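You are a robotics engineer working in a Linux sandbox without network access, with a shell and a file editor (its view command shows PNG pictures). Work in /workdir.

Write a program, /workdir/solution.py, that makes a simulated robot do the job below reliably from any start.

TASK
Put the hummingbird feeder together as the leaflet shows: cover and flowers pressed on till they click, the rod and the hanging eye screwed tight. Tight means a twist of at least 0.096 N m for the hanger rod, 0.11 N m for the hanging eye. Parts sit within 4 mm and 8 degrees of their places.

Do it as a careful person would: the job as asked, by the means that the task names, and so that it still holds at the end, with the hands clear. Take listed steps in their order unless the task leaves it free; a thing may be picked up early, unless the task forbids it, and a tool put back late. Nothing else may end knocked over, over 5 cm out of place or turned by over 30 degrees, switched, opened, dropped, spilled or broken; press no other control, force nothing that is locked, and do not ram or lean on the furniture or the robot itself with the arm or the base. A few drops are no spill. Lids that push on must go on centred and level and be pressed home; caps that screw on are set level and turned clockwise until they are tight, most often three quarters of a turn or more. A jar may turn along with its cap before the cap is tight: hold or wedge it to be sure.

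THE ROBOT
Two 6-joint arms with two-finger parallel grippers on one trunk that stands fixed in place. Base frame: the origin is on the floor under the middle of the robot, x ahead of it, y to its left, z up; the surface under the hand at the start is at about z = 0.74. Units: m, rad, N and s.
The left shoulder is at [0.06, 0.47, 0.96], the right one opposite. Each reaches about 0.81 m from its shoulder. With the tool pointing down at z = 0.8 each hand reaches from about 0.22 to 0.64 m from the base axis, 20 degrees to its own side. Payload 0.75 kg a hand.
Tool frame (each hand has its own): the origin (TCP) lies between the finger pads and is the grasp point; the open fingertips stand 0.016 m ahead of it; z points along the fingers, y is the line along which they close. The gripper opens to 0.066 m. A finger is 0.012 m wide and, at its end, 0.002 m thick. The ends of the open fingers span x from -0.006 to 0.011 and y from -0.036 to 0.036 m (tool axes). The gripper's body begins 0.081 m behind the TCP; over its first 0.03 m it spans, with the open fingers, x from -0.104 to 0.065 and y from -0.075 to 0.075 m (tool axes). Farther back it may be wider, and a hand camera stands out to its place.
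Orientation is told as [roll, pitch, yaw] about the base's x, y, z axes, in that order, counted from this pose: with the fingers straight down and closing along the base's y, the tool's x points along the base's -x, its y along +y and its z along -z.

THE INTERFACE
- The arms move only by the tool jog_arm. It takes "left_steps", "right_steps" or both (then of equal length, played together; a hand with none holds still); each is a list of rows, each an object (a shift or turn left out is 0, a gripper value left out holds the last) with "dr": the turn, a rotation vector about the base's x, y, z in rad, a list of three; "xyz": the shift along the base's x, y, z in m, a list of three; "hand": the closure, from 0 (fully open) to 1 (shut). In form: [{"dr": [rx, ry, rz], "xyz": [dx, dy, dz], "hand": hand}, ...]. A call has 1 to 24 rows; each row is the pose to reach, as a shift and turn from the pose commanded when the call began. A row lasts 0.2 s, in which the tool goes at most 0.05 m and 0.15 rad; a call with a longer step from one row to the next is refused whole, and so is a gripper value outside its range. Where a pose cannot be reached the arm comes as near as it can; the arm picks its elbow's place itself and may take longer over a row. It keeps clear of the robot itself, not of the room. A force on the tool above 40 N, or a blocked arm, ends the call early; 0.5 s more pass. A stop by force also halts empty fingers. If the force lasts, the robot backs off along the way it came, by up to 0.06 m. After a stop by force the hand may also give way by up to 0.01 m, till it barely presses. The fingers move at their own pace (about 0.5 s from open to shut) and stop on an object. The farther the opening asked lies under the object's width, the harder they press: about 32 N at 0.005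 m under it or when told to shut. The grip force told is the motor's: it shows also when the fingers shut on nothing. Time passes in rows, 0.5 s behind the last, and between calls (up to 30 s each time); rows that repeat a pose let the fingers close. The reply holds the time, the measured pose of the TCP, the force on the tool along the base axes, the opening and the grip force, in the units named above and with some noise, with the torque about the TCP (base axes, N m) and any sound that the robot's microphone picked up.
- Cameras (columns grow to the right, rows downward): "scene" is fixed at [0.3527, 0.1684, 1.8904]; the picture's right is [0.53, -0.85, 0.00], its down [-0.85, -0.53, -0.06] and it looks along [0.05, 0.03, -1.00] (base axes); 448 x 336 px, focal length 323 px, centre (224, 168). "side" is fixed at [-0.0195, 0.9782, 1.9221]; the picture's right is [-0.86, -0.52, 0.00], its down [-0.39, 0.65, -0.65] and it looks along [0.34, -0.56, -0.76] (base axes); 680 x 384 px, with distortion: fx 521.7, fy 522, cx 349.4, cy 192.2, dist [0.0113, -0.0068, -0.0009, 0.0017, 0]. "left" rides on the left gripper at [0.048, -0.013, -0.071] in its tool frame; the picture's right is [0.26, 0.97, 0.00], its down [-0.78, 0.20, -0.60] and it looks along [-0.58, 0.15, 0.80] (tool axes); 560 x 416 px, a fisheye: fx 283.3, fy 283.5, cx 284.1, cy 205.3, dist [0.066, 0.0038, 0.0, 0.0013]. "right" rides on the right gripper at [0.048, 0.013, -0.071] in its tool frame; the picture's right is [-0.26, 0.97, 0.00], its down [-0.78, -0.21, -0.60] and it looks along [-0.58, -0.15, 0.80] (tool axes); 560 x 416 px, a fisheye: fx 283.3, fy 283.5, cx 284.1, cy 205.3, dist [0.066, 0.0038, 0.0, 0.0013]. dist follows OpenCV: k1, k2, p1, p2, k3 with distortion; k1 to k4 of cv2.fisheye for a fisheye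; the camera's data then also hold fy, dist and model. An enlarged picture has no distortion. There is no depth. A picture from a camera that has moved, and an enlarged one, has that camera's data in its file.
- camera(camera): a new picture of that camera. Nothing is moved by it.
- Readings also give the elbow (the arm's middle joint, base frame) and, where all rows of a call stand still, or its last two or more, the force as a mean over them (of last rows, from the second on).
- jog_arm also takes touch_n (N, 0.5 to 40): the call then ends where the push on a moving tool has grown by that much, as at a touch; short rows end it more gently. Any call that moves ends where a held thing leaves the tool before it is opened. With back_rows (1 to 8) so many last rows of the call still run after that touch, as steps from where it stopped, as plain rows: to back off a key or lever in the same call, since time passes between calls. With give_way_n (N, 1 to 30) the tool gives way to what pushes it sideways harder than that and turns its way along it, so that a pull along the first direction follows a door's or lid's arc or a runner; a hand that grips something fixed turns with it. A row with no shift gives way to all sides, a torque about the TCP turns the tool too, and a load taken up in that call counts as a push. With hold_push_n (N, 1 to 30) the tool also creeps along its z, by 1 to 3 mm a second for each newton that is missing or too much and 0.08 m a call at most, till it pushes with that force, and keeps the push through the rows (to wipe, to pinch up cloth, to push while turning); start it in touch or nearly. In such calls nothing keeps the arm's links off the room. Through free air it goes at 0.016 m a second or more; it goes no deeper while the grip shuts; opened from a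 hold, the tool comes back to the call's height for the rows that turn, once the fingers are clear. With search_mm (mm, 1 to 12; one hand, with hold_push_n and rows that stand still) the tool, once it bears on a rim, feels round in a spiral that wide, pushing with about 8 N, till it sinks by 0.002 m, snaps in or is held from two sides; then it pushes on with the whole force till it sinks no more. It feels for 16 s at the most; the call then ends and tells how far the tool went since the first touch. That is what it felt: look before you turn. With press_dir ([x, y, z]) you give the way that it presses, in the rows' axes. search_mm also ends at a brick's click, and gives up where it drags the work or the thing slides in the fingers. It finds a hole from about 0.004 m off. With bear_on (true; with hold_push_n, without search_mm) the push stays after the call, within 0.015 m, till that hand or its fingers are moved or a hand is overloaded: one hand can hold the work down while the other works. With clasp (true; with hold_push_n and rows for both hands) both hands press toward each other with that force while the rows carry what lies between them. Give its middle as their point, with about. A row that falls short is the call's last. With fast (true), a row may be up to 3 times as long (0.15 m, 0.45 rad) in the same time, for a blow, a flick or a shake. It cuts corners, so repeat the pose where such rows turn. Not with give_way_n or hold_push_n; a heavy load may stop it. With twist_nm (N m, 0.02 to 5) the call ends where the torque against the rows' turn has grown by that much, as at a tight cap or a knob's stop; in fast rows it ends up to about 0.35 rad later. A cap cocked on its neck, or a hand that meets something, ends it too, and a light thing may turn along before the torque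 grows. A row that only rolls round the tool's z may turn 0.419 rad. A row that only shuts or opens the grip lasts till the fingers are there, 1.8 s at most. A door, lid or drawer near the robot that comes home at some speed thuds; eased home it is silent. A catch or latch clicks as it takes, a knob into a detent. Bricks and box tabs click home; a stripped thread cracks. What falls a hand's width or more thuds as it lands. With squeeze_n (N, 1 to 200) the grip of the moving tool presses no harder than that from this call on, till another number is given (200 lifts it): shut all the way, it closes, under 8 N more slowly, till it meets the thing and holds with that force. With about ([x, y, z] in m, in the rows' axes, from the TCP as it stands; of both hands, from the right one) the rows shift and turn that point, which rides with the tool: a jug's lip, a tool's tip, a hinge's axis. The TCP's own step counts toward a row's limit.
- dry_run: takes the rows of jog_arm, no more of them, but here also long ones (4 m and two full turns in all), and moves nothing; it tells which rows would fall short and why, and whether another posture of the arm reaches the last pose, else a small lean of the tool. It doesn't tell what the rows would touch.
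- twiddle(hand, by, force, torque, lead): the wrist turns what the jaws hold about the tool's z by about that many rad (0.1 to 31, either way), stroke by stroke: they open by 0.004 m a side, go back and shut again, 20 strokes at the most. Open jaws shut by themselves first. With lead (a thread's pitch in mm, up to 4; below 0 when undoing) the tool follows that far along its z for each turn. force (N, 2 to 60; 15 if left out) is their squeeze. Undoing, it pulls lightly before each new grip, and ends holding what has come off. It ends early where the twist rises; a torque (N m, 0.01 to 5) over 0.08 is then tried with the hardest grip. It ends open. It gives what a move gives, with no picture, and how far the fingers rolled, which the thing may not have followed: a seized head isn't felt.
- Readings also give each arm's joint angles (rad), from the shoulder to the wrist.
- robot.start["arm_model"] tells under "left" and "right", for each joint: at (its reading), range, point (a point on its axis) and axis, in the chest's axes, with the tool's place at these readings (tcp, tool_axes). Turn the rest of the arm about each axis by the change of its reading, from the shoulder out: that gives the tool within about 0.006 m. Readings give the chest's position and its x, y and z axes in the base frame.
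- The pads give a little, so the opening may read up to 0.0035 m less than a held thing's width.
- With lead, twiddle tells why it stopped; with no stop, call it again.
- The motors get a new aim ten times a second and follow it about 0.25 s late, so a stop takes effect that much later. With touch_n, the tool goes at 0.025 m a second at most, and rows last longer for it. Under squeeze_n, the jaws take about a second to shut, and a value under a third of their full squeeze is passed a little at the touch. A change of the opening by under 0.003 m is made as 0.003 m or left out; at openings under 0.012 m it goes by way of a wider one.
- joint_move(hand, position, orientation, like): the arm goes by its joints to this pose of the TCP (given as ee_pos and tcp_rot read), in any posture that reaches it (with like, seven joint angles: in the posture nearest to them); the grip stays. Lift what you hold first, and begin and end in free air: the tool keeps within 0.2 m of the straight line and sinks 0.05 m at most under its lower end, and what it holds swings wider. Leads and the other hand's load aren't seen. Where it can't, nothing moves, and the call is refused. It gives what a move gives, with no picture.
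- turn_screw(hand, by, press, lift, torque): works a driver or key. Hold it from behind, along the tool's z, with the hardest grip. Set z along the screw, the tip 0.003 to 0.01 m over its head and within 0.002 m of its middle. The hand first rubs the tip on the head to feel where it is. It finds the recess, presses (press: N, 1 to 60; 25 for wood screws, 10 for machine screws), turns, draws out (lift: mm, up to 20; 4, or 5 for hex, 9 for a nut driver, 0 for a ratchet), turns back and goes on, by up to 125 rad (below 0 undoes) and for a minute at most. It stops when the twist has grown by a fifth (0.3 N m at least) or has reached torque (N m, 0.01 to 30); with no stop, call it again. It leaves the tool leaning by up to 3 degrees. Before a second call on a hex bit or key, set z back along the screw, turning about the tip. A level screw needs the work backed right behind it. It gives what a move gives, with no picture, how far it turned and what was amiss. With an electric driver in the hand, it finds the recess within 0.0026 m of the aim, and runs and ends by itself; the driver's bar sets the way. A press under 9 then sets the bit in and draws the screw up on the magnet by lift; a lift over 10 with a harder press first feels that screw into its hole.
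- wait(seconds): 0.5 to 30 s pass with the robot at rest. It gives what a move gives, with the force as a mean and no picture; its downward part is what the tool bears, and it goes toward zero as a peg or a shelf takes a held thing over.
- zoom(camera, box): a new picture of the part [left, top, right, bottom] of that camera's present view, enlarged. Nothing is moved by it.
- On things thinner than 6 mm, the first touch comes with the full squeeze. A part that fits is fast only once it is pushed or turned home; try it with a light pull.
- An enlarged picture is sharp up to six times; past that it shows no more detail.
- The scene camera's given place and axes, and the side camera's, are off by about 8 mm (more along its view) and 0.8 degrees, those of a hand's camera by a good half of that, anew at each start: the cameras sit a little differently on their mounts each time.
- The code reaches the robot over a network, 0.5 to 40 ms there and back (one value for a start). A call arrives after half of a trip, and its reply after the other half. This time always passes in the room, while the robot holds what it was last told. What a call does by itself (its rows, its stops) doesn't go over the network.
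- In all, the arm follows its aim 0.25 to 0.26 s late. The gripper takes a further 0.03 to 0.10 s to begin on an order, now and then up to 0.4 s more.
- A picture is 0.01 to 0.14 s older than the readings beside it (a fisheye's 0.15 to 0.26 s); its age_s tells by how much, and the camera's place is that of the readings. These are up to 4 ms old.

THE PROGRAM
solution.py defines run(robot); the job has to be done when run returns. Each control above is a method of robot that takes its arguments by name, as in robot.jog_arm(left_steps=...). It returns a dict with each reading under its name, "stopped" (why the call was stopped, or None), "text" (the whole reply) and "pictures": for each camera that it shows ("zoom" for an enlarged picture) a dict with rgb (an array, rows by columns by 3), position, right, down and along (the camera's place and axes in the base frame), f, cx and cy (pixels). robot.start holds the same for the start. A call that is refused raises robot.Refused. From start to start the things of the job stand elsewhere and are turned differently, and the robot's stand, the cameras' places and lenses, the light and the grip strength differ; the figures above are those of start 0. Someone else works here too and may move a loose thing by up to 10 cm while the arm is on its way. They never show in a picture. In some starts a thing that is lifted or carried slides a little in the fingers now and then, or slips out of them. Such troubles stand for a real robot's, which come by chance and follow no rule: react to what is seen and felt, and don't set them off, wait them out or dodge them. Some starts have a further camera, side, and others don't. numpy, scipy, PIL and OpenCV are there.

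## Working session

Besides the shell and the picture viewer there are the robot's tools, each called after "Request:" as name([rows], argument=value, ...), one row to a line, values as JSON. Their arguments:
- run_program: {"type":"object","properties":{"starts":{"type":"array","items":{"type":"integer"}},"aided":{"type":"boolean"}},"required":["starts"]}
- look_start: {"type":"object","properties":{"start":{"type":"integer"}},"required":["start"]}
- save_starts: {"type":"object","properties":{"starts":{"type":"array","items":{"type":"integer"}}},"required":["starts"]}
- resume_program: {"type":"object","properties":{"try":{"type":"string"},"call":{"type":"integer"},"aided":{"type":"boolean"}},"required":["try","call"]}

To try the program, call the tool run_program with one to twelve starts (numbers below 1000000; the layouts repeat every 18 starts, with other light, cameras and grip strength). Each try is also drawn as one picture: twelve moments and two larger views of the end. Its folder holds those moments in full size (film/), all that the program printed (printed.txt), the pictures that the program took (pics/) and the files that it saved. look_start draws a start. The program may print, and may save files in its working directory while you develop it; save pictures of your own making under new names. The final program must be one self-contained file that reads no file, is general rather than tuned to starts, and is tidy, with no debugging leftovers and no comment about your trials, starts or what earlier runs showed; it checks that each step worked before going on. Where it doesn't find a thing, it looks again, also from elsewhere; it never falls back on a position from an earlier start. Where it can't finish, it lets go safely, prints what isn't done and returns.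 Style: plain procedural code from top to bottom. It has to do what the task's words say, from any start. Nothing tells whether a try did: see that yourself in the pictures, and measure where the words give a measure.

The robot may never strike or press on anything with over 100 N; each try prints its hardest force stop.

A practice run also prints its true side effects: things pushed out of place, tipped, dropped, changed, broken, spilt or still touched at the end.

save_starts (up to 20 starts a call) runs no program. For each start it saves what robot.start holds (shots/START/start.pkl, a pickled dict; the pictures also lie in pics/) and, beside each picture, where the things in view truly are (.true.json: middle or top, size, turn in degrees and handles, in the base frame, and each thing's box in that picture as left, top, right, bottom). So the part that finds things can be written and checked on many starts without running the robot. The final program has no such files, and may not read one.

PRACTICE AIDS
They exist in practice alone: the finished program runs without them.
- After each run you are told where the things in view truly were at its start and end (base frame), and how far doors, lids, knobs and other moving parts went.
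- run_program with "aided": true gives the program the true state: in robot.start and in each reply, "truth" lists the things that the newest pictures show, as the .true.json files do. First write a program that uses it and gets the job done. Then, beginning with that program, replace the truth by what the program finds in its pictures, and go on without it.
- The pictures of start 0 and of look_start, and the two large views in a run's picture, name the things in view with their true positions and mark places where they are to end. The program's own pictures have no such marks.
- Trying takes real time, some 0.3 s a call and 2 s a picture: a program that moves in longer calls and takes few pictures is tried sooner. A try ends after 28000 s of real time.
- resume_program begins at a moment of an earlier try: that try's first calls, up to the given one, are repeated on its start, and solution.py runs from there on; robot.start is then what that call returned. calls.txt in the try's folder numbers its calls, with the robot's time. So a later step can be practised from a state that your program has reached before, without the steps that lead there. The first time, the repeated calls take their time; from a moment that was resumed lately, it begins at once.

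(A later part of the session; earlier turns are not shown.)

```bash
cd /workdir && cat src/66_handle.py src/70_steps.py src/80_run.py
```

```text
# ---------------------------------------------------------------- taking, carrying and setting down

def bears(side):
    """Whether more pushes up on the tool than the joints' friction would account for."""
    return world.reading[side + '_force'][2] > 5.5


def lower(side, goal):
    """Go down to the pose goal in stages that the arm's springiness takes up; tells whether the tool got there."""
    for _ in range(10):
        depth = tool(side)[2, 3] - goal[2, 3]
        end = between(tool(side), goal, 0.008 / depth) if depth > 0.011 else goal
        line_to(side, end, 0.005)
        lag = tool(side)[2, 3] - end[2, 3]
        note('lower', round(1000 * depth, 1), 1000 * (tool(side) - end)[:3, 3], world.reading[side + '_force'])
        if lag > (0.002 if bears(side) else 0.005):
            return False
        if depth <= 0.011:
            return True
    return False


def press(side, force, **options):
    start = tool(side)
    reply = push(side, [dict(xyz=[0, 0, 0])] * 6, force, **options)
    note('press', force, options, 1000 * (tool(side) - start)[:3, 3], reply['stopped'], reply[side + '_force'], world.heard)


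def holds(side, width, play=0.004):
    return opening(side) > 0.0012 and abs(opening(side) + 0.001 - width) < play


def check_grip(side, part):
    if not holds(side, part.grip.width):
        raise Trouble(f'the {part.kind} is not between the fingers')


def pick_grip(side, part, lean):
    cost, grip = best_pick(side, part, lean, obstacles(part))
    if not np.isfinite(cost):
        raise Trouble(f'the {side} hand cannot get at the {part.kind}')
    return grip


def take(side, part, lean):
    """Come down over a part, look at it once more, and close the fingers on it."""
    note('TAKE', part.kind, side, lean and round(np.degrees(lean)), 1000 * middle(part), attitude(part.pose))
    withdraw(SIDES[side == 'left'])
    set_opening(side, OPEN)
    travel(side, shifted(part.pose @ pick_grip(side, part, lean).pose, HOVER * UP))
    look_at(side, part)
    part.grip = pick_grip(side, part, lean)
    goal = part.pose @ part.grip.pose
    set_opening(side, part.grip.width + GAPE)
    if turn_between(tool(side), goal) > 0.1:
        travel(side, shifted(goal, HOVER * UP))
    settle(side, shifted(goal, 0.015 * UP), 0.002)
    world.failed.append(goal)
    world.doubts.append(middle(part))
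    lower(side, goal)
    if tool(side)[2, 3] > goal[2, 3] + 0.004 and bears(side):
        raise Trouble(f'the fingers met something beside the {part.kind}')
    settle(side, goal, 0.0014, 0.002)
    set_opening(side, 0)
    note('grip', 1000 * (tool(side) - goal)[:3, 3], opening(side), part.grip.width)
    if not holds(side, part.grip.width, 0.012 if lean is None else 0.003):
        raise Trouble(f'the fingers missed the {part.kind}')
    world.failed.pop()
    world.doubts.pop()
    off = inverse(goal) @ tool(side)
    off[1, 3] = 0
    part.grip.pose, part.grip.width = part.grip.pose @ off, opening(side) + 0.001
    world.arms[side].load, part.rest = part, part.pose


def aimed(side, part, seat):
    """The tool's pose that puts the held part on the seat, turned about the upright as it is now."""
    centre = frame(None, (0, 0, KINDS[part.kind].height / 2))
    offset = (tool(side) @ inverse(part.grip.pose))[:3, :3] @ seat[:3, :3].T
    yaw = np.arctan2(offset[1, 0] - offset[0, 1], offset[0, 0] + offset[1, 1])
    return frame(turn(UP * yaw) @ seat[:3, :3], (seat @ centre)[:3, 3]) @ inverse(centre) @ part.grip.pose


def carry_over(side, part, seat, height, wrist=None):
    """Bring the held part to a height over the seat; gives the pose that it will have there."""
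    cost, place = best_drop(side, part.kind, part.grip, seat, obstacles(part), wrist or joints(side)[5])
    if not np.isfinite(cost):
        raise Trouble(f'the {side} hand cannot bring the {part.kind} to its place')
    goal = shifted(place @ part.grip.pose, height * UP)
    if gap(tool(side)[:3, 3], goal[:3, 3]) < 0.025 and turn_between(tool(side), goal) < 0.25 and tool(side)[2, 3] > goal[2, 3] - 0.006:
        line_to(side, goal)
    else:
        line_to(side, shifted(tool(side), 0.02 * UP), 0.01)
        travel(side, goal, part)
    check_grip(side, part)
    return place


def let_go(side, part):
    """Open the fingers on a part that rests, and draw them away."""
    set_opening(side, min(OPEN, part.grip.width + 0.012))
    world.arms[side].load = None
    away = -tool(side)[:3, 2] * 0.05 + 0.01 * UP if part.seated and part.kind == 'rod' else HOVER * UP
    line_to(side, shifted(tool(side), away))


def set_down(side, part, place):
    """Put the held part on the table or a tray, and see where it has come to rest."""
    place = carry_over(side, part, place, 0.015)
    with suppress(Trouble):
        look_in_hand(side, part)
    if turn_between(tool(side), aimed(side, part, place)) > 0.08:
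        place = carry_over(side, part, place, 0.015)
    goal = aimed(side, part, place)
    lower(side, shifted(goal, -0.003 * UP))
    check_grip(side, part)
    part.pose = shifted(goal @ inverse(part.grip.pose), (tool(side) - goal)[:3, 3] * (1, 1, 0))
    part.astray = bool(abs(part.pose[2, 2] - (part.kind != 'rod')) > 0.001)
    let_go(side, part)
    set_opening(side, OPEN)
    look_at(side, part)


# ---------------------------------------------------------------- putting parts on the feeder

# height on the feeder's base part when home; how far above that a part first meets the feeder, and comes to rest (mm)
SEATS = dict(ring=(12.6, 21.4, 0), cover=(27.5, 6.5, 1.7), flower=(3.5, 7.5, 0.5), rod=(-4.2, 31, 7.6),
             moat=(100, 31.7, 0), eye=(124, 7.1, 4.1))
# The arm yields outward where it bears on a rim, so a part that comes from the near side slides into a close fit.
SWEEPS = dict(flower=4.5 * MM, moat=2.5 * MM, eye=4.5 * MM)


def seat_of(kind, hole=None):
    place = np.eye(4) if hole is None else fifths(0.044)[hole]
    return feeder_base().pose @ shifted(place, SEATS[kind][0] * MM * UP)


def fetch(kind, holes=(None,)):
    """Take a part in the hand that can bring it home, by way of other places if need be; gives hand, part and hole."""
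    seats = {hole: seat_of(kind, hole) for hole in holes}
    for part in sorted(loose(kind), key=lambda part: (not part.astray, gap(middle(part), middle(feeder_base())))):
        for _ in range(4):
            plan = plan_home(part, seats)
            relay = (kind in SWEEPS or plan.cost == np.inf) and plan_relay(part, seats, plan.cost - 0.7)
            note('PLAN', kind, round(plan.cost, 2), getattr(plan, 'side', ''), relay and (round(relay.cost, 2), relay.side, relay.place[:2, 3]))
            if relay:
                take(relay.side, part, relay.lean)
                set_down(relay.side, part, relay.place)
            elif plan.cost == np.inf:
                break
            else:
                if kind in ('ring', 'cover'):
                    look_down_on_feeder()
                take(plan.side, part, plan.lean)
                return plan.side, part, plan.key
    world.doubts += [middle(part) for part in loose(kind)]
    raise Trouble(f'no hand can bring the {kind} to the feeder' if loose(kind) else f'the {kind} is not to be seen')


def sight(side, part, hole):
    """Look at the held part and at the feeder; gives the tool's pose that brings the part home, and the base's pose."""
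    base, seat = feeder_base().pose, seat_of(part.kind, hole)
    look_in_hand(side, part)
    seen = base if part.kind == 'cover' else look_at_feeder(side, 0.0006 if part.kind == 'ring' else 0.004)
    point = seat[:3, 3] * (1, 1, 0) + min(seat[2, 3], base[2, 3] + 0.03) * UP
    return aimed(side, part, shifted(seat, apply(seen @ inverse(base), point) - point)), seen


def line_up(side, part, hole):
    """Hold the part a little over its seat; gives the tool's pose that brings it home."""
    for _ in range(3):
        carry_over(side, part, seat_of(part.kind, hole), (SEATS[part.kind][1] + 12) * MM,
                   STROKE_START if part.kind == 'eye' else None)
        goal, seen = sight(side, part, hole)
        feeder_is_at(seen)
        note('miss', 1000 * (tool(side) - goal)[:3, 3], np.degrees(turn_between(tool(side), goal)))
        if gap(tool(side)[:3, 3], goal[:3, 3]) < 0.005 and turn_between(tool(side), goal) < 0.08:
            break
    return goal


def rests(side, part, hole):
    """Whether the held part is seen to be down on its seat."""
    goal = sight(side, part, hole)[0]
    miss = (tool(side) - goal)[:3, 3] - SEATS[part.kind][2] * MM * UP
    note('rests', 1000 * miss, np.degrees(turn_between(tool(side), goal)))
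    return gap(miss, (0, 0)) < 0.0045 and miss[2] < 0.005 and turn_between(tool(side), goal) < 0.09


def clicked():
    return any(word in sound for sound in world.heard for word in ('snap', 'click'))


def pressed_home(side, part, hole):
    """Press harder and harder till the click, as long as the part is seen to rest on its seat."""
    for force in (10, 17, 24, 30, 30):
        if clicked() or force > 10 and not rests(side, part, hole):
            break
        press(side, force)
    press(side, 1)
    if force == 30 and not clicked():
        raise Trouble(f'the {part.kind} does not click')
    return clicked()


def insert(side, part, hole=None):
    """Line the held part up by sight and lower it onto its seat; press it home, or start it on its thread."""
    mouth, rest = np.array(SEATS[part.kind][1:]) * MM
    for attempt in range(8):
        goal = shifted(line_up(side, part, hole), (attempt > 1) * 0.0012 * heading(2.4 * attempt))
        inward = unit((world.arms[side].shoulder - goal[:3, 3]) * (1, 1, 0))
        settle(side, shifted(goal, (mouth + 0.005) * UP + SWEEPS.get(part.kind, 0) * inward), 0.0015)
        world.heard = []
        lower(side, shifted(goal, (mouth - 0.0045) * UP))
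        home = clicked() or tool(side)[2, 3] < goal[2, 3] + mouth - 0.0012
        if home and part.kind == 'eye':
            home = catches(side, part)
        elif home:
            if not clicked():
                lower(side, shifted(goal, (rest - 0.0015) * UP))
            finish = pressed_home if part.kind in ('flower', 'cover') else rests
            home = tool(side)[2, 3] < goal[2, 3] + rest + 0.005 and finish(side, part, hole)
        note('z', 1000 * (tool(side) - goal)[:3, 3], home)
        if home:
            return
        check_grip(side, part)
        line_to(side, shifted(tool(side), (goal[2, 3] + mouth + 0.012 - tool(side)[2, 3]) * UP), 0.01)
    raise Trouble(f'the {part.kind} does not go onto its seat')


def leave_on_feeder(side, part, hole=None):
    seat = shifted(seat_of(part.kind, hole), part.to_go * UP)
    part.pose = aimed(side, part, seat) @ inverse(part.grip.pose)
    part.seated, part.astray, part.hole = True, False, hole
    let_go(side, part)


def seen_home(kind):
    """Look round the seat of a part and tell whether it rests there; one that lies there awry counts as astray."""
    seat = seat_of(kind)
    part = new_part(kind, shifted(seat, SEATS[kind][2] * MM * UP), astray=True)
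    world.parts, score = [other for other in world.parts if other.kind != kind] + [part], 0
    try:
        part.pose, score = best_pose(look_round(kind, middle(part)), kind, middle(part)[None], stray_axes(kind, [0]))
    finally:
        world.parts = world.parts if score > 0.2 else world.parts[:-1]
    off = (part.pose - seat)[:3, 3]
    part.to_go = np.clip(off[2], 0, SEATS[kind][2] * MM)
    if score > 0.2 and np.linalg.norm(off - part.to_go * UP) < 0.006 and part.pose[2, 2] > np.cos(0.09):
        part.pose = frame(turn(UP * np.arctan2(part.pose[1, 0], part.pose[0, 0])), seat[:3, 3] + part.to_go * UP)
        part.seated, part.astray = True, False
    return part.seated


# ---------------------------------------------------------------- screwing

# twist asked for, pitch, and height of the fingertips on the part
THREADS = dict(rod=(0.096, 1.25 * MM, 94 * MM), eye=(0.11, 1.0 * MM, 4 * MM))
STROKE_START, STROKE_END = -2.5, 2.2
TWIST_MARGIN = 0.06


def roll(side, axis, angles, force, **options):
    """Turn the hand about its axis while it pushes; gives the twist that it then bears, and whether it was stopped."""
    reply = push(side, [dict(dr=(axis * angle).tolist()) for angle in angles], force, **options)
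    note('roll', round(angles[-1], 2), round(joints(side)[5], 2), 1000 * tool(side)[:3, 3], round(-axis @ reply[side + '_moment'], 3), reply[side + '_force'], opening(side), reply['stopped'], world.heard)
    return -axis @ reply[side + '_moment'], bool(reply['stopped'])


def stroke(side, wanted, force):
    """Turn the held part on while pressing the feeder onto the table; tells whether it bore the wanted twist."""
    axis = forward(side, world.arms[side].command)[:3, 2]
    while joints(side)[5] < STROKE_END - 0.3:
        angle = min(STROKE_END - joints(side)[5], 3.0)
        angles = np.linspace(0, angle, int(angle / 0.16) + 2)[1:]
        borne, stopped = roll(side, axis, [*angles, angle, angle, angle], force, twist_nm=0.1)
        if stopped or borne > 0.1:
            twists = [1.0, 1.0]
            while len(twists) < 11 and max(twists[-2:]) > 0.09:
                twists.append(roll(side, axis, [0.04, 0.08, 0.08, 0.08, 0.08], force + 3)[0])
                if sum(twist > wanted for twist in twists[2:]) == 2:
                    return True
            if len(twists) == 11 or not holds(side, 0.018, 0.003):
                return False
    return False


def turn_on(side, part):
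    """Give the held part one stroke, and keep count of how far it still has to go."""
    wanted, pitch, _ = THREADS[part.kind]
    start = joints(side)[5]
    tight = stroke(side, wanted + TWIST_MARGIN, 5 + 4 * np.clip(-part.to_go / pitch, 0, 1.5))
    part.to_go -= (joints(side)[5] - start) / (2 * np.pi) * pitch
    part.tight = tight and part.to_go < 2 * pitch
    note('STROKE', tight, 1000 * part.to_go)
    press(side, 1)


def catches(side, eye):
    """Give the eye its first stroke and a light pull; it has not caught if the feeder is seen to stay behind."""
    eye.to_go = SEATS['eye'][2] * MM
    turn_on(side, eye)
    start, before = tool(side), look_at_feeder(side, 0.006, -1)
    line_to(side, shifted(start, 0.012 * UP), 0.004)
    rise = (tool(side) - start)[:3, 3]
    view = close_view(side, box_of(the('cover'), 0.012))
    after, score = max((fit([view], 'cover', shifted(before, share * rise), (0.01, 0.01, 0.02, 0.005, 0.005, 0.002),
                            reaches(view, the('cover'), 0.005)) for share in (0, 1)), key=lambda result: result[1])
    note('pull', 1000 * rise, round(score, 2), 1000 * (after - before)[:3, 3], view=view, parts=[('cover', after)])
    lower(side, shifted(start, 0.001 * UP))
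    return score < 0.2 or after[2, 3] - before[2, 3] > min(0.4 * rise[2], rise[2] - 0.004)


def upright_pose(part):
    """The left tool straight over a part that is on its way down its thread, with the wrist wound back."""
    point = apply(seat_of(part.kind), (0, 0, max(part.to_go, 0) + THREADS[part.kind][2] + TIP[2]))
    T = frame(tool_axes(np.arctan2(part.pose[1, 1], part.pose[0, 1])), point)
    wrist = joints_for('left', T)[5]
    wound = (wrist - STROKE_START + 0.2) % np.pi + STROKE_START - 0.2 if part.kind == 'eye' else STROKE_START
    return T @ frame(turn(UP * (wound - wrist)))


def screw_tight(part):
    """Turn a part that stands on its thread with the left hand, stroke by stroke, until it is tight."""
    withdraw('right')
    set_opening('left', 0.046)
    travel('left', shifted(upright_pose(part), 0.05 * UP))
    while not part.tight and part.to_go > -3 * THREADS[part.kind][1]:
        feeder_is_at(look_at_feeder('left', 0.006))
        settle('left', upright_pose(part), 0.001, 0.0025)
        set_opening('left', 0)
        note('regrip', 1000 * (tool('left') - upright_pose(part))[:3, 3], opening('left'), 1000 * feeder_base().pose[:2, 3])
        if not holds('left', 0.018, 0.003):
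            part.seated = False
            raise Trouble(f'the {part.kind} is not between the fingers')
        before = part.to_go
        turn_on('left', part)
        closing = tool('left')[:3, 1]
        part.pose = frame(turn(UP * np.arctan2(closing[1], closing[0])), apply(seat_of(part.kind), max(part.to_go, 0) * UP))
        set_opening('left', 0.046)
        line_to('left', shifted(tool('left'), (0.05 if part.tight else 0.012) * UP))
        if not part.tight:
            swing_to('left', np.r_[joints('left')[:5], joints_for('left', upright_pose(part))[5]])
            if before - part.to_go < 0.2 * THREADS[part.kind][1]:
                raise Trouble(f'the {part.kind} sticks on its thread')
    if not part.tight:
        part.to_go = 0.0
        raise Trouble(f'the {part.kind} does not come tight')


# ---------------------------------------------------------------- the steps of the leaflet

def place_bowl():
    """Stand the bowl where the ring has room and the arms can work over it."""
    bowl = the('bowl')
    for room, apart in ((0.085, 0.125), (0.078, 0.11), (0.07, 0.1)):
        spots = free_spots(bowl, room, room + 0.05, apart)
        if len(spots) and site_cost(spots).min() < 1.1:
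            break
    if not len(spots):
        raise Trouble('there is no room for the feeder')
    site = spots[site_cost(spots).argmin()]
    note('SITE', site, room, site_cost(site))
    if gap(site, middle(bowl)) > 0.015 or bowl.astray:
        plan = plan_move(bowl, picks_of(bowl, grip_leans(bowl)), {0: resting_at('bowl', site, np.eye(3))})
        if plan.cost == np.inf:
            raise Trouble('no hand can move the bowl')
        take(plan.side, bowl, plan.lean)
        set_down(plan.side, bowl, plan.place)
    bowl.pose = resting_at('bowl', middle(bowl)[:2], np.eye(3))
    bowl.seated = True


def put_on(kind):
    """Lay the ring or the moat on its ledge."""
    side, part, _ = fetch(kind)
    insert(side, part)
    leave_on_feeder(side, part)
    if not seen_home(kind):
        raise Trouble(f'the {kind} does not lie on its seat')


def open_holes():
    return [hole for hole in range(5) if all(part.hole != hole for part in world.parts)]


def press_on(kind):
    """Press the cover or one flower on till it clicks."""
    if kind == 'flower' and world.feeder_moved:
        look_down_on_feeder()
    side, part, hole = fetch(kind, open_holes() if kind == 'flower' else [None])
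    insert(side, part, hole)
    leave_on_feeder(side, part, hole)
    KINDS['cover'] = make_cover(open_holes())
    world.feeder_moved = kind == 'cover'


def screw_on(kind):
    """Set the rod or the eye on its thread, if it is not there yet, and turn it tight."""
    if not seated(kind):
        side, part, _ = fetch(kind)
        part.to_go = SEATS[kind][2] * MM
        insert(side, part)
        leave_on_feeder(side, part)
    screw_tight(the(kind))


# ---------------------------------------------------------------- the job

STEPS = dict(bowl=('stand the bowl in a free place', lambda _: place_bowl()), ring=('put the ring on', put_on),
             cover=('press the cover on', press_on), flower=('press the flowers in', press_on),
             rod=('screw the rod in', screw_on), moat=('put the moat on', put_on), eye=('screw the eye on', screw_on))
TRIES = 9


def begin(robot):
    world.robot, world.reading, world.lenses = robot, robot.start, robot.start['pictures']
    world.arms = {side: describe_arm(robot.start, side) for side in SIDES}
    for side in SIDES:
        guess_command(side, 0)
    world.scene_errors, world.white, world.fixed = np.zeros(6), {}, np.zeros((0, 3))
    world.parts, world.trays, world.heard, world.failed, world.doubts = [], [], [], [], []
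    world.feeder_moved = False
    KINDS['cover'] = make_cover(range(5))


def free_hand(side):
    """After a trouble: put what the hand still holds on a free place, and draw the fingers clear."""
    arm = world.arms[side]
    part = arm.load
    if part and holds(side, part.grip.width):
        line_to(side, raised(side, tool(side), tool(side)[2, 3] + 0.035), 0.01)
        cloud, upright = obstacles(part), righted(part)
        fingers = upright @ part.grip.pose[:3, 2]
        steeper = unit(np.cross(fingers, -UP)) * angle_between(fingers, -UP)
        places = [resting_at(part.kind, spot, turn(share * steeper) @ upright) for share in (0, 0.2, 0.4, 0.7, 1)
                  for spot in handy_spots(part, {'left', side}, 16)]
        reachable = (place for place in places if np.isfinite(best_drop(side, part.kind, part.grip, place, cloud, 0.0)[0]))
        set_down(side, part, next(reachable, part.rest))
    elif not arm.parked:
        arm.load = None
        set_opening(side, min(OPEN, opening(side) + 0.012))
        line_to(side, raised(side, tool(side), tool(side)[2, 3] + 0.05))


def persist(name, step):
    """Do a step; after a trouble free the hands and begin it anew."""
    for count in range(TRIES):
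        try:
            for side in SIDES if count else ():
                free_hand(side)
            return step()
        except (Trouble, world.robot.Refused) as trouble:
            print(f'Trying to {name}: {trouble}')
            note('TROUBLE', name, trouble)
    raise Trouble(f'could not {name}')


def missing(kind):
    return len(loose(kind)) + len(seated(kind)) < COUNTS[kind]


def do_step(kind):
    """Look over the table, search for a part that is missing, and put one part of this kind in its place."""
    look_over_table()
    if missing(kind) and kind in ('ring', 'rod', 'moat', 'eye'):
        seen_home(kind)
    if missing(kind):
        search_for(kind)
    if kind in to_do():
        STEPS[kind][1](kind)


def to_do():
    return [kind for kind in STEPS if sum(part.tight or kind not in THREADS for part in seated(kind)) < COUNTS[kind]]


def run(robot):
    begin(robot)
    try:
        persist('find the parts', learn_errors)
        while to_do():
            kind = to_do()[0]
            note('STEP', kind)
            persist(STEPS[kind][0], lambda: do_step(kind))
    except Trouble as trouble:
        print(f'Giving up: {trouble}. Not done:', '; '.join(STEPS[kind][0] for kind in to_do()))
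    for side in SIDES:
        for finish in (free_hand, withdraw) if to_do() else (withdraw,):
            try:
                finish(side)
            except (Trouble, robot.Refused) as trouble:
                print(f'Clearing the {side} hand: {trouble}')
```

```bash
cd /workdir && cat build.sh dev/tail.py dev/full.py dev/res.py dev/d.py dev/p9.py dev/sub.py lg.sh ins.py dev/tru.py
```

```text
#!/bin/bash
# build.sh [dev files...]  -> solution.py
cd /workdir; cat src/[0-9]*.py > solution.py
for f in "$@"; do cat dev/$f.py >> solution.py; done
python3 -m py_compile solution.py

# ---- development only
import pickle as _pk, time as _time
np.set_printoptions(precision=2,suppress=True,linewidth=200)
TRUTH={}; _call=call; NCALL=[0]; NPIC=[0]
def call(control, **a):
    NCALL[0]+=1
    before={h:read_pose(h) for h in SIDES}
    r=_call(control, **a)
    if r.get('truth') is not None and r.get('pictures') and getattr(world.robot,'real',1):
        for t in r['truth']: TRUTH[(t['name'],t.get('id'))]=t
        _pk.dump((NCALL[0],r['truth']),open('truth.pkl','ab'))
    if 'left_ee_pos' in r:
        for h in SIDES:
            rows=a.get(h+'_steps')
            if rows or a.get('hand')==h:
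                want=1000*np.array(rows[-1].get('xyz',(0,0,0))) if rows else np.zeros(3)
                got=1000*(read_pose(h)-before[h])[:3,3]
                o={k:v for k,v in a.items() if not k.endswith('_steps')}
                open('trace.txt','a').write(f"[{NCALL[0]}] {control} {h[0]} n={len(rows or [])} want {want} got {got} F {r[h+'_force']} M {r[h+'_moment']} gap {r[h+'_finger_gap']} {o} {r['stopped'] or ''} {[x for x in r['text'].splitlines() if not x.startswith(('t:','left','right','chest','stop')) and 'joints allow' not in x]}\n")
    return r
_follow=follow
def follow(side,path):
    arm=world.arms[side]; q0=joints(side); c0=arm.command.copy(); sure=arm.sure; aims,runs=aims_along(side,path)
    _follow(side,path)
    if getattr(world.robot,'real',1): _pk.dump(dict(n=NCALL[0],t=world.reading['t'],side=side,q0=q0,c0=c0,aim=aims[-1],runs=runs,sure=sure,leads=arm.leads.copy(),q1=joints(side),goal=path[-1],F=world.reading[side+'_force'],M=world.reading[side+'_moment']),open('moves.pkl','ab'))
def overlay(view,parts,scale=1,cam=None):
    im=cv2.resize(view['rgb'],None,fx=scale,fy=scale,interpolation=cv2.INTER_CUBIC)
    for p in parts:
        m=match(view,p.kind,p.pose,3,cam)
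        if not hasattr(m,'places'): continue
        for u,k in zip(m.places,m.found): cv2.circle(im,tuple(np.round(((u+.5)*scale-.5)*8).astype(int).tolist()),6,(0,255,0) if k else (0,80,255),-1,cv2.LINE_AA,3)
    return im
LOG=[]
def note(*a,view=None,parts=(),views=None):
    if views is not None and getattr(world.robot,'real',1):
        _pk.dump([{k:v for k,v in w.items() if k!='balanced'} for w in views],open(f't{NCALL[0]:04d}.pkl','wb'))
        cv2.imwrite(f't{NCALL[0]:04d}.jpg',(np.clip(top_view(views,AREA_LOW,AREA_HIGH,TRAY+.011),0,1.15)*220).astype(np.uint8)[::-1,::-1,::-1])
    s=' '.join([f'[{NCALL[0]}]']+[str(x) for x in a])
    if view is not None:
        NPIC[0]+=1; name=f'v{NCALL[0]:04d}_{NPIC[0]}'; s+=' '+name
        if getattr(world.robot,'real',1):
            _pk.dump(({k:v for k,v in view.items() if k!='balanced'},parts,{h:tool(h) for h in SIDES}),open(name+'.pkl','wb'))
            cv2.imwrite(name+'.jpg',overlay(view,[SimpleNamespace(kind=k,pose=T) for k,T in parts])[:,:,::-1])
    LOG.append(s)
    if getattr(world.robot,'real',1): open('log.txt','a').write(s+'\n')
    else: print(s)
def checkpoint(name):
    call('wait',seconds=.5)
    _pk.dump((NCALL[0],{k:v for k,v in vars(world).items() if k not in('robot',)}),open(f'state_{name}.pkl','wb')); note('CHECKPOINT',name)
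def restore(robot,path):
    NCALL[0],d=_pk.load(open(path,'rb')); vars(world).update(d); world.robot=robot
    for a in world.arms.values():
        if not hasattr(a,'leads'): a.leads=LEADS.copy(); a.sure=False
        a.load=getattr(a,'load',None)
    for p in world.parts: p.seated=getattr(p,'seated',False); p.hole=getattr(p,'hole',None); p.astray=getattr(p,'astray',False); p.to_go=getattr(p,'to_go',0.); p.tight=getattr(p,'tight',p.seated); p.pose[:3,:3]=Rotation.from_matrix(p.pose[:3,:3]).as_matrix()
    world.heard=[]; world.doubts=getattr(world,'doubts',[]); world.feeder_moved=getattr(world,'feeder_moved',True); world.failed=getattr(world,'failed',[])
    if any(p.kind=='cover' for p in world.parts): KINDS['cover']=make_cover([] if all(p.seated for p in world.parts if p.kind=='flower') else open_holes())
    if 'left_ee_pos' in robot.start: world.reading=robot.start
def truth_parts(things):
    out=[]
    for t in things:
        n=t['name'].split()[-1]
        if n not in KINDS: continue
        c=np.array(t['centre']); R=turn(UP*np.radians(t['yaw']-90))
        if n=='rod': R=turn(UP*np.radians(t['yaw']+180))@turn([np.pi/2,0,0])
        out.append(SimpleNamespace(kind=n,pose=frame(R,c-R[:,2]*KINDS[n].height/2)))
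    return out
def rel(A,B):
    D=inverse(A)@B; return 1000*D[:3,3], np.degrees(turn_vector(D[:3,:3]))
_persist=persist; NSTEP=[0]
def persist(name,step):
    if name!='find the parts':
        checkpoint(f'{len(seated()):02d}')
    note('clock',round(_time.time()-T0),round(_time.process_time()),round(world.reading['t']))
    return _persist(name,step)
T0=_time.time()
_run=run
def run(robot):
    _run(robot)
    for cam in ('scene',):
        r=call('camera',camera=cam)
        if r.get('truth'): print('END tilts',[(t['name'].split()[-1],t['tilt']) for t in r['truth'] if t['tilt']>2 and t['name'].split()[-1] in KINDS],'todo',to_do())

def run(robot):
    import os
    restore(robot, open('/workdir/dev/resume.txt').read().strip())
    if not hasattr(world,'inland'): world.inland=world.room*0+.2
    try:
        while to_do():
            kind = to_do()[0]
            note('STEP', kind)
            persist(STEPS[kind][0], lambda: do_step(kind))
    except Trouble as trouble:
        print('Giving up', trouble)
    for side in SIDES: withdraw(side)
import sys,pickle,time; sys.path.insert(0,'/workdir'); sys.path.insert(0,'/workdir/dev')
from solution import *
np.set_printoptions(precision=2,suppress=True,linewidth=170)
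STARTS=[0,5,6,12,13,14,15,17]
def load(s):
    D=pickle.load(open(f'/workdir/runs/013_start{s}/tiles.pkl','rb')); begin(SimpleNamespace(start=D['start'],real=0))
    world.white={'scene':white_of(np.vstack([v['rgb'] for v in D['tiles']]))}
    for h in SIDES: world.white[h]=white_of(np.vstack([v['rgb'] for v in D['views'] if v['camera']==h]))
    world.trays=find_trays(top_view(D['tiles'],AREA_LOW,AREA_HIGH,TRAY+.004))
    return D
def show(ims,cols,name='m',w=None):
    ims=[(np.clip(i,0,1.15)*220).astype(np.uint8) if i.dtype!=np.uint8 else i for i in ims]
    if w: ims=[cv2.resize(i,(w,int(w*i.shape[0]/i.shape[1])),interpolation=cv2.INTER_AREA) for i in ims]
    H=max(i.shape[0] for i in ims); W=max(i.shape[1] for i in ims); out=np.zeros((H*((len(ims)+cols-1)//cols),W*cols,3),np.uint8)
    for k,i in enumerate(ims): out[k//cols*H:k//cols*H+i.shape[0],k%cols*W:k%cols*W+i.shape[1]]=i
    cv2.imwrite(f'/workdir/pics/{name}.png',out[:,:,::-1])
def classes(b):
    return np.dstack([np.maximum(colour_share(b,'red'),colour_share(b,'white')*.5),np.maximum(colour_share(b,'gold'),colour_share(b,'white')*.5),colour_share(b,'clear')])
def centre(p): return apply(p.pose,(0,0,KINDS[p.kind].height/2))
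def errs(parts,truth):
    T=truth_parts(truth); out=[]
    for p in parts:
        c=[t for t in T if t.kind==p.kind]
        if c: t=min(c,key=lambda t:np.linalg.norm(centre(t)-centre(p))); out.append(1000*(centre(p)-centre(t)))
        else: out.append(np.full(3,np.nan))
    return np.array(out)
def loadcal(s):
    D=load(s); C=pickle.load(open(f'/workdir/dev/cal{s}.pkl','rb')); world.parts=C['parts']; world.scene_errors=C['scene']
    for h in SIDES: world.arms[h].errors=C['errors'][h]
    for v,a in zip(D['tiles']+D['views'],C['aims']): v['aim']=a; v['pose']=camera_pose(v)@twist(a)
    return D
def groups(rows):
    out={}
    for kind,m in rows:
        for L,N,o,sc in zip(m.local*1000,m.normal,m.off,m.scale):
            r=np.hypot(L[0],L[1]); z=L[2]; nr=(N[0]*L[0]+N[1]*L[1])/max(r,1e-6)
            if kind=='cover' and 30<r<58: key=('hole',round(z,1))
            elif kind=='ring' and r>87: key=('hoop','out' if nr>.3 else 'in' if nr<-.3 else 'flat')
            elif kind=='ring' and r>69: key=('spoke',0)
            elif kind=='flower' and z>19: key=('petal',round(z,1),round(r*2)/2)
            elif kind=='eye' and z>16.1: key=('hoop','y' if abs(N[0])>.7 else 'out' if N@(L-(0,0,27.5))>0 else 'in')
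            else:
                cre=np.abs(np.array(CREASE.get(kind,[]))-z).min()<.01
                key=(round(r,1),round(z,1) if cre else 'side')
            out.setdefault((kind,)+key,[]).append((o,sc/1000))
    for k in sorted(out,key=str):
        a=np.array(out[k])
        if len(a)>60: print(k,len(a),'px %.2f mm %.2f mad %.2f sc %.1f'%(np.median(a[:,0]),np.median(a[:,0]/a[:,1]),np.median(np.abs(a[:,0]-np.median(a[:,0]))),np.median(a[:,1])))
CREASE={k:[z for z,n in zip(*np.unique(np.round(v.rows[np.abs(v.rows[:,1,2]-v.rows[:,2,2])>.01,0,2]*1000,3),return_counts=True))] for k,v in KINDS.items()}
import ana0
def closeups():
    D=loadcal(0); out=[]
    for run in ('004_start0','011_start0'):
        for p in ana0.load('/workdir/runs/'+run)[1]:
            if p['kind']!='zoom': continue
            v=as_view(p['cam'],{k:p[k] for k in ('rgb','position','right','down','along','f','cx','cy')})
            part=min(world.parts,key=lambda q:np.linalg.norm(project(v,centre(q))-280)/50+np.linalg.norm(centre(q)-v['pose'][:3,3])/.05)
            out.append((v,part,p['file']))
    return out
import glob
def state(run,name):
    restore(SimpleNamespace(start={},real=0),glob.glob(f'/workdir/runs/{run}*/state_{name}.pkl')[0])
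def shot(run,n):
    return pickle.load(open(sorted(glob.glob(f'/workdir/runs/{run}*/v{n:04d}_*.pkl'))[0],'rb'))
def P(kind,pose): return SimpleNamespace(kind=kind,pose=pose)
def rel(A,B):
    D=inverse(A)@B; return 1000*D[:3,3], np.degrees(turn_vector(D[:3,:3]))
def moves(run):
    out=[]; f=open(glob.glob(f'/workdir/runs/{run}*/moves.pkl')[0],'rb')
    while True:
        try: out.append(pickle.load(f))
        except EOFError: return out
import re
def shots(run,pattern):
    """(call, log line, view, kind, pose, tools) of the logged fits"""
    d=glob.glob(f'/workdir/runs/{run}*')[0]; out=[]
    for line in open(d+'/log.txt'):
        m=re.search(r'(v\d{4}_\d+)$',line.strip())
        if m and re.search(pattern,line):
            v,parts,tools=pickle.load(open(f'{d}/{m.group(1)}.pkl','rb')); n=int(m.group(1)[1:5])
            if 'opening' not in v and v['camera'] in SIDES:
                v['opening']=[float(re.search(r'gap ([\d.]+)',l).group(1)) for l in open(d+'/trace.txt') if int(l[1:l.index(']')])<=n and l.split()[2]==v['camera'][0]][-1]
            out.append((n,line.strip(),v,parts[0][0],parts[0][1],tools))
    return out
from d import *
for run,st in (('046_start2','10'),('046_start5','10'),('046_start6','10'),('046_start6','09'),('046_start2','05'),('046_start5','06')):
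    state(run,st); world.inland=world.room*0+.2
    kind=to_do()[0]; t=time.time()
    holes=open_holes() if kind=='flower' else [None]
    seats={h:seat_of(kind,h) for h in holes}
    for part in loose(kind):
        plan=plan_home(part,seats); r=plan_relay(part,seats,plan.cost-.5)
        print(run,kind,middle(part)[:2],round(plan.cost,2),r and (round(r.cost,2),r.side,round(np.degrees(r.lean)),r.place[:2,3]),round(time.time()-t,1),end=' ')
        if r: part.pose=r.place; p=plan_home(part,seats); print('then',round(p.cost,2),getattr(p,'lean',0),end='')
        print()
def sub(f,a,b):
    f='/workdir/src/'+f if '/' not in f else f
    s=open(f).read(); assert s.count(a)==1,(f,a,s.count(a)); open(f,'w').write(s.replace(a,b))
#!/bin/bash
# lg.sh run [from] [to]: short log
awk -v n=${2:-0} -v m=${3:-99999} '{k=substr($1,2)+0; if (k>=n && k<=m) print}' $(ls -d runs/$1*|head -1)/log.txt | grep -v "detect\|CHECK\|TABLE\|clock\|  seen\|STEP" | sed -e 's/stopped in row \([0-9]*\) ([a-z]* hand): the force on the tool changed.*got/TOUCH/; s/stopped in row.*torque grew.*one/TWIST/; s/np.float64//g; s/ v[0-9]*_[0-9]*$//; s/ None \[\]//; s/  */ /g' | cut -c1-${W:-110}
import sys,re,glob
for run in sys.argv[1:]:
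  for d in sorted(glob.glob(f'runs/{run}*')):
    print(d); L=open(d+'/log.txt').read().splitlines(); out=''
    for i,l in enumerate(L):
        w=l.split()
        if len(w)<2: continue
        if w[1]=='TAKE': print(out); out=f'{w[0]} {w[2]} {w[3][0]}{w[4]}:'
        if w[1]=='miss' and L[i+1].split()[1]=='lower':
            j=i+1
            while L[j+1].split()[1]=='lower' and float(L[j].split()[2])>11: j+=1
            v=[float(x) for x in re.findall(r'-?\d+\.?\d*',L[j].split('lower')[1])]
            out+=f' ({v[1]:.1f},{v[2]:.1f},{v[3]:.1f}|{v[6]:.0f})'
        if w[1]=='z': out+='OK' if w[-1]=='True' else 'x'
        if w[1]=='TROUBLE': out+=' T!'
    print(out)
import pickle,sys,glob
def truths(run):
    f=open(glob.glob(f'/workdir/runs/{run}*/truth.pkl')[0],'rb'); out=[]
    while True:
        try: out.append(pickle.load(f))
        except EOFError: return out
if __name__=='__main__':
    a,b=int(sys.argv[2]),int(sys.argv[3])
    for n,T in truths(sys.argv[1]):
        if a<=n<=b: print(n,[(t['name'].split()[-1],[round(1000*c) for c in t['centre']],round(t['yaw']),t['tilt']) for t in T if t['name'].split()[-1] in sys.argv[4:]])
```

```bash
cd /workdir && ls runs/049_start28 | grep -v "^v0" | head -40; ./lg.sh 049_start28 | head -60; grep TABLE runs/049_start28/log.txt | head -4 | cut -c1-400
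```

```text
calls.txt
film
film.png
log.txt
moves.pkl
pics
printed.txt
solution.py
state_00.pkl
state_01.pkl
state_02.pkl
t0013.jpg
t0013.pkl
t0104.jpg
t0104.pkl
t0113.jpg
t0113.pkl
t0147.jpg
t0147.pkl
t0205.jpg
t0205.pkl
t0309.jpg
t0309.pkl
t0440.jpg
t0440.pkl
t0563.jpg
t0563.pkl
t0689.jpg
t0689.pkl
t0814.jpg
t0814.pkl
t0942.jpg
t0942.pkl
t1066.jpg
t1066.pkl
t1188.jpg
t1188.pkl
trace.txt
truth.pkl
v1001_109.jpg
[96] survey [557 467 393 536 567 355 366 522 597 578 476 534 151 174 480 387 508 411 549 336 354 528 579 358] 
[113] SITE [0.47 0.17] 0.085 0.7600118485918492
[113] TAKE bowl left 10 [544.59 143.41 757.03] upright
[118] locate bowl 0.84 0.84 [-0.52 -0.95 -0. ] [ 0.03 -0.05 0.15]
[121] lower 15.4 [ 0.17 -0.55 1.44] [-1.6, 1.1, 2.8]
[122] lower 8.8 [-1.06 0.32 -0.6 ] [-8.8, 6.9, 3.0]
[123] grip [-0.66 0.33 -0.89] 0.0173 0.0174
[129] locate bowl 0.82 0.82 [ 0.14 -0.02 -1.77] [-0.11 -0.01 0.1 ]
[130] lower 16.6 [-2.07 2.28 -3.12] [-2.8, 2.8, 1.5]
[131] lower 5.5 [ 0.04 -0.15 2.33] [-4.2, 4.6, 4.9]
[136] locate bowl 0.83 0.83 [ 0.06 0.01 -0. ] [ 0.03 -0.03 -0.06]
[147] feeder shift [0.87 0.54 0. ]
[147] PLAN ring 0.2 left False
[152] locate bowl 0.98 0.98 [ 0.49 0.44 -0.75] [ 0. 0. -0.]
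[152] TAKE ring left 0.0 [491.1 450.72 750.59] upright
[156] locate ring 0.62 0.62 [ 0.19 -0.39 -0.01] [-0.65 -0.12 -0.1 ]
[159] lower 14.4 [-0.05 0.5 -0.35] [-6.6, 1.4, 3.1]
[160] lower 6.1 [-0.24 0.31 1.06] [-7.1, 2.6, 2.8]
[161] grip [0.56 0.43 1.09] 0.0025 0.0045000000000000005
[167] locate ring 0.61 0.61 [ 5.83 -6.47 -4.87] [-1.02 1.02 -5.5 ]
[169] locate bowl 0.79 0.79 [ 0.03 -0.16 -0.26] [-0.07 0.02 -0.03]
[169] miss [ 5.39 -6.38 30.51] 1.4437665994860704
[172] locate ring 0.62 0.62 [ 0.01 0.08 -0.22] [-0.09 0.14 -0.12]
[174] locate bowl 0.73 0.73 [-0.47 -0.61 -0.39] [-0.08 0.01 0.07]
[174] miss [ 0.92 0.73 32.74] 0.3213374635267371
[176] lower 10.4 [ 0.19 -0.33 1.3 ] [1.3, -1.3, 2.1]
[177] lower 19.7 [-2. 1.46 -1.85] [-4.3, 5.6, 0.9]
[178] lower 9.8 [-1.37 0.29 0.2 ] [-5.5, 6.1, 3.6]
[180] locate ring 0.31 0.31 [ 0.47 -0.15 1.64] [ 0.25 -0.6 -0.2 ]
[182] locate bowl 0.49 0.49 [-1.59 -0.39 -0.21] [-0.02 0.03 0.01]
[182] rests [ 0.77 0.08 -1.06] 0.32885444154128796
[182] z [-0.37 -0.28 -1.41] True
[194] best_pose ring [(0.51), (0.51), (0.51), (0.28), (0.27), (0.27)] [469.51 169.62 758.86] 0
[205] feeder shift [-0.67 0.25 0. ]
[205] PLAN cover inf ((0.47), 'right', array([ 0.57, -0.1 ]))
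[205] TAKE cover right 20 [ 598.09 -108.82 757.59] upright
[210] locate cover 0.59 0.59 [-0.77 0.1 0. ] [ 0.03 -0. 0.01]
[213] lower 16.8 [-0.42 -0.51 -1.06] [-7.3, -5.3, 2.8]
[214] lower 7.7 [-0.31 0.3 1.04] [-4.8, -2.9, 3.4]
[215] grip [-0.1 0. 0.56] 0.0307 0.032
[221] locate cover 0.51 0.51 [-1.05 -0.73 -1.5 ] [-0.18 0.32 0.21]
[222] lower 15.8 [-0.7 -1.93 -3.45] [1.0, 1.0, 2.4]
[223] lower 4.3 [0.87 0.31 2.87] [2.1, 1.2, 7.0]
[228] locate cover 0.59 0.59 [-0.86 -0.33 0. ] [ 0.05 -0.05 0.01]
[228] PLAN cover inf ((0.31), 'right', array([ 0.57, -0.1 ]))
[228] TAKE cover right 20 [ 569.99 -100.03 757.5 ] upright
[232] locate cover 0.58 0.58 [0.34 0.19 0. ] [ 0.01 -0. 0.1 ]
[235] lower 14.3 [-0.88 -0.72 -0.39] [2.5, 1.8, 2.3]
[236] lower 5.9 [0.16 1.92 2.17] [-10.0, -6.3, 2.7]
[238] grip [ 0.89 -0.07 1.29] 0.0307 0.032
[244] locate cover 0.49 0.49 [-0.35 0.04 -0.73] [ 0.08 -0.03 0.47]
[245] lower 15.9 [-1. -0.97 -1.19] [-3.6, -3.7, 2.6]
[246] lower 6.7 [-0.67 0.24 2.87] [-6.9, -5.3, 7.2]
[251] locate cover 0.52 0.52 [-0.01 0.21 0. ] [ 0.04 -0.02 0.3 ]
[251] PLAN cover inf ((0.31), 'right', array([ 0.57, -0.1 ]))
[251] TAKE cover right 20 [569.31 -99.56 757.5 ] upright
[255] locate cover 0.55 0.55 [-0.08 -0.33 0. ] [ 0.01 -0.01 -0.08]
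[258] lower 14.7 [-0.64 -0.22 -1.37] [-9.5, -7.3, 3.1]
[259] lower 5.4 [ 0.22 -0.55 -1.01] [-8.1, -6.8, 2.0]
[260] grip [ 0.38 0.39 -1.15] 0.0305 0.032
[13] TABLE [('ring', [492, 445]), ('cover', [605, -108]), ('bowl', [549, 141]), ('moat', [680, -230]), ('rod', [657, 478]), ('flower', [412, -81]), ('flower', [465, -81]), ('flower', [421, -142]), ('flower', [430, -203]), ('flower', [460, 28]), ('eye', [497, -256])]
[104] TABLE [('ring', [491, 451]), ('cover', [598, -109]), ('bowl', [545, 143]), ('moat', [672, -233]), ('rod', [658, 482]), ('flower', [457, -80]), ('flower', [404, -79]), ('flower', [413, -141]), ('flower', [421, -204]), ('flower', [453, 31]), ('eye', [487, -258])]
[113] TABLE [('ring', [491, 451]), ('cover', [598, -109]), ('bowl', [545, 143]), ('moat', [672, -233]), ('rod', [658, 482]), ('flower', [457, -80]), ('flower', [404, -79]), ('flower', [413, -141]), ('flower', [421, -203]), ('flower', [453, 31]), ('eye', [487, -257])]
[147] TABLE [('ring', [491, 451]), ('cover', [598, -109]), ('moat', [672, -233]), ('rod', [658, 482]), ('flower', [457, -80]), ('flower', [404, -79]), ('flower', [413, -141]), ('flower', [421, -203]), ('flower', [453, 31]), ('eye', [487, -257])]
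```

View /workdir/runs/049_start28/t0205.jpg

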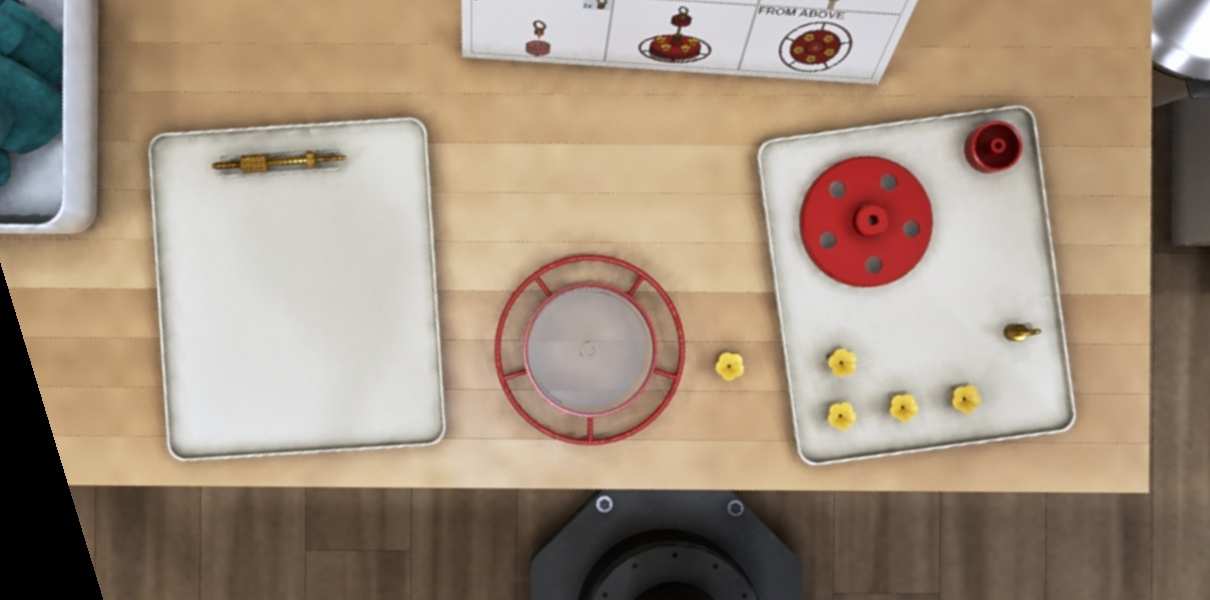

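```bash
cd /workdir && for d in runs/04[4-9]*; do [ -f $d/log.txt ] && python3 - $d <<'E'
import sys,re
d=sys.argv[1]; out=[]; step=''
for l in open(d+'/log.txt'):
    w=l.split()
    if len(w)>2 and w[1]=='STEP': step=w[2]
    if 'feeder shift' in l:
        v=[float(x) for x in re.findall(r'-?\d+\.?\d*(?:e-?\d+)?',l.split('shift')[1])]
        if abs(v[0])+abs(v[1])>8: out.append((w[0],step,round(v[0]),round(v[1])))
    if len(w)>2 and w[1]=='SITE': out.append(' '.join(w[1:6]))
print(d,out)
E
done; grep -h -i "moved\|someone" runs/049*/printed.txt | head
```

```text
runs/044_start2 ['SITE [0.41 0.16] 0.085 0.7207426794633435', 'SITE [0.41 0.16] 0.085 0.7207426794633435', 'SITE [0.41 0.16] 0.085 0.7207426794633435', 'SITE [0.41 0.16] 0.085 0.7207426794633435', 'SITE [0.41 0.16] 0.085 0.7207426794633435', 'SITE [0.41 0.16] 0.085 0.7207426794633435', 'SITE [0.41 0.16] 0.085 0.7207426794633435', 'SITE [0.41 0.16] 0.085 0.7207426794633435', 'SITE [0.41 0.16] 0.085 0.7207426794633435']
runs/044_start5 ['SITE [0.42 0.11] 0.085 0.6826419266350405', 'SITE [0.42 0.11] 0.085 0.6826419266350405', 'SITE [0.42 0.11] 0.085 0.6826419266350405', 'SITE [0.42 0.11] 0.085 0.6826419266350405', 'SITE [0.42 0.11] 0.085 0.6826419266350405', 'SITE [0.42 0.11] 0.085 0.6826419266350405', 'SITE [0.42 0.11] 0.085 0.6826419266350405', 'SITE [0.42 0.11] 0.085 0.6826419266350405', 'SITE [0.42 0.11] 0.085 0.6826419266350405']
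runs/045_start2 ['SITE [0.41 0.16] 0.085 0.7207426794633435', ('[441]', 'flower', -10, -10), ('[481]', 'flower', 6, -4)]
runs/045_start5 ['SITE [0.42 0.11] 0.085 0.6826419266350405']
runs/046_start2 ['SITE [0.41 0.16] 0.085 0.7207426794633435']
runs/046_start5 ['SITE [0.42 0.11] 0.085 0.6826419266350405', 'SITE [0.42 0.11] 0.085 0.6826419266350405']
runs/046_start6 ['SITE [0.46 0.16] 0.085 0.7460657142638307']
runs/047_start2 []
runs/048_start18 ['SITE [0.41 0.23] 0.085 0.7826685249835973']
runs/048_start19 ['SITE [0.46 0.24] 0.085 0.8149613610472585']
runs/048_start21 ['SITE [0.41 0.18] 0.085 0.7381531074241983', 'SITE [0.41 0.18] 0.085 0.7381531074241983', ('[860]', 'eye', 89, 148)]
runs/048_start22 ['SITE [0.5 0.22] 0.085 0.818405773440046', ('[839]', 'moat', -10, -47)]
runs/048_start25 ['SITE [0.41 0.16] 0.085 0.720558130895766']
runs/048_start26 ['SITE [0.47 0.18] 0.085 0.768367112778781']
runs/049_start27 ['SITE [0.41 0.21] 0.085 0.7647875521999558']
runs/049_start28 ['SITE [0.47 0.17] 0.085 0.7600118485918492']
runs/049_start29 ['SITE [0.46 0.16] 0.085 0.746226520568654', 'SITE [0.46 0.16] 0.085 0.746226520568654']
runs/049_start30 ['SITE [0.46 0.16] 0.085 0.7462573282722254', 'SITE [0.46 0.16] 0.085 0.7462573282722254']
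runs/049_start31 ['SITE [0.46 0.16] 0.085 0.7462573282722254']
runs/049_start32 ['SITE [0.42 0.2 ] 0.085', ('[684]', 'moat', -7, 3)]
```

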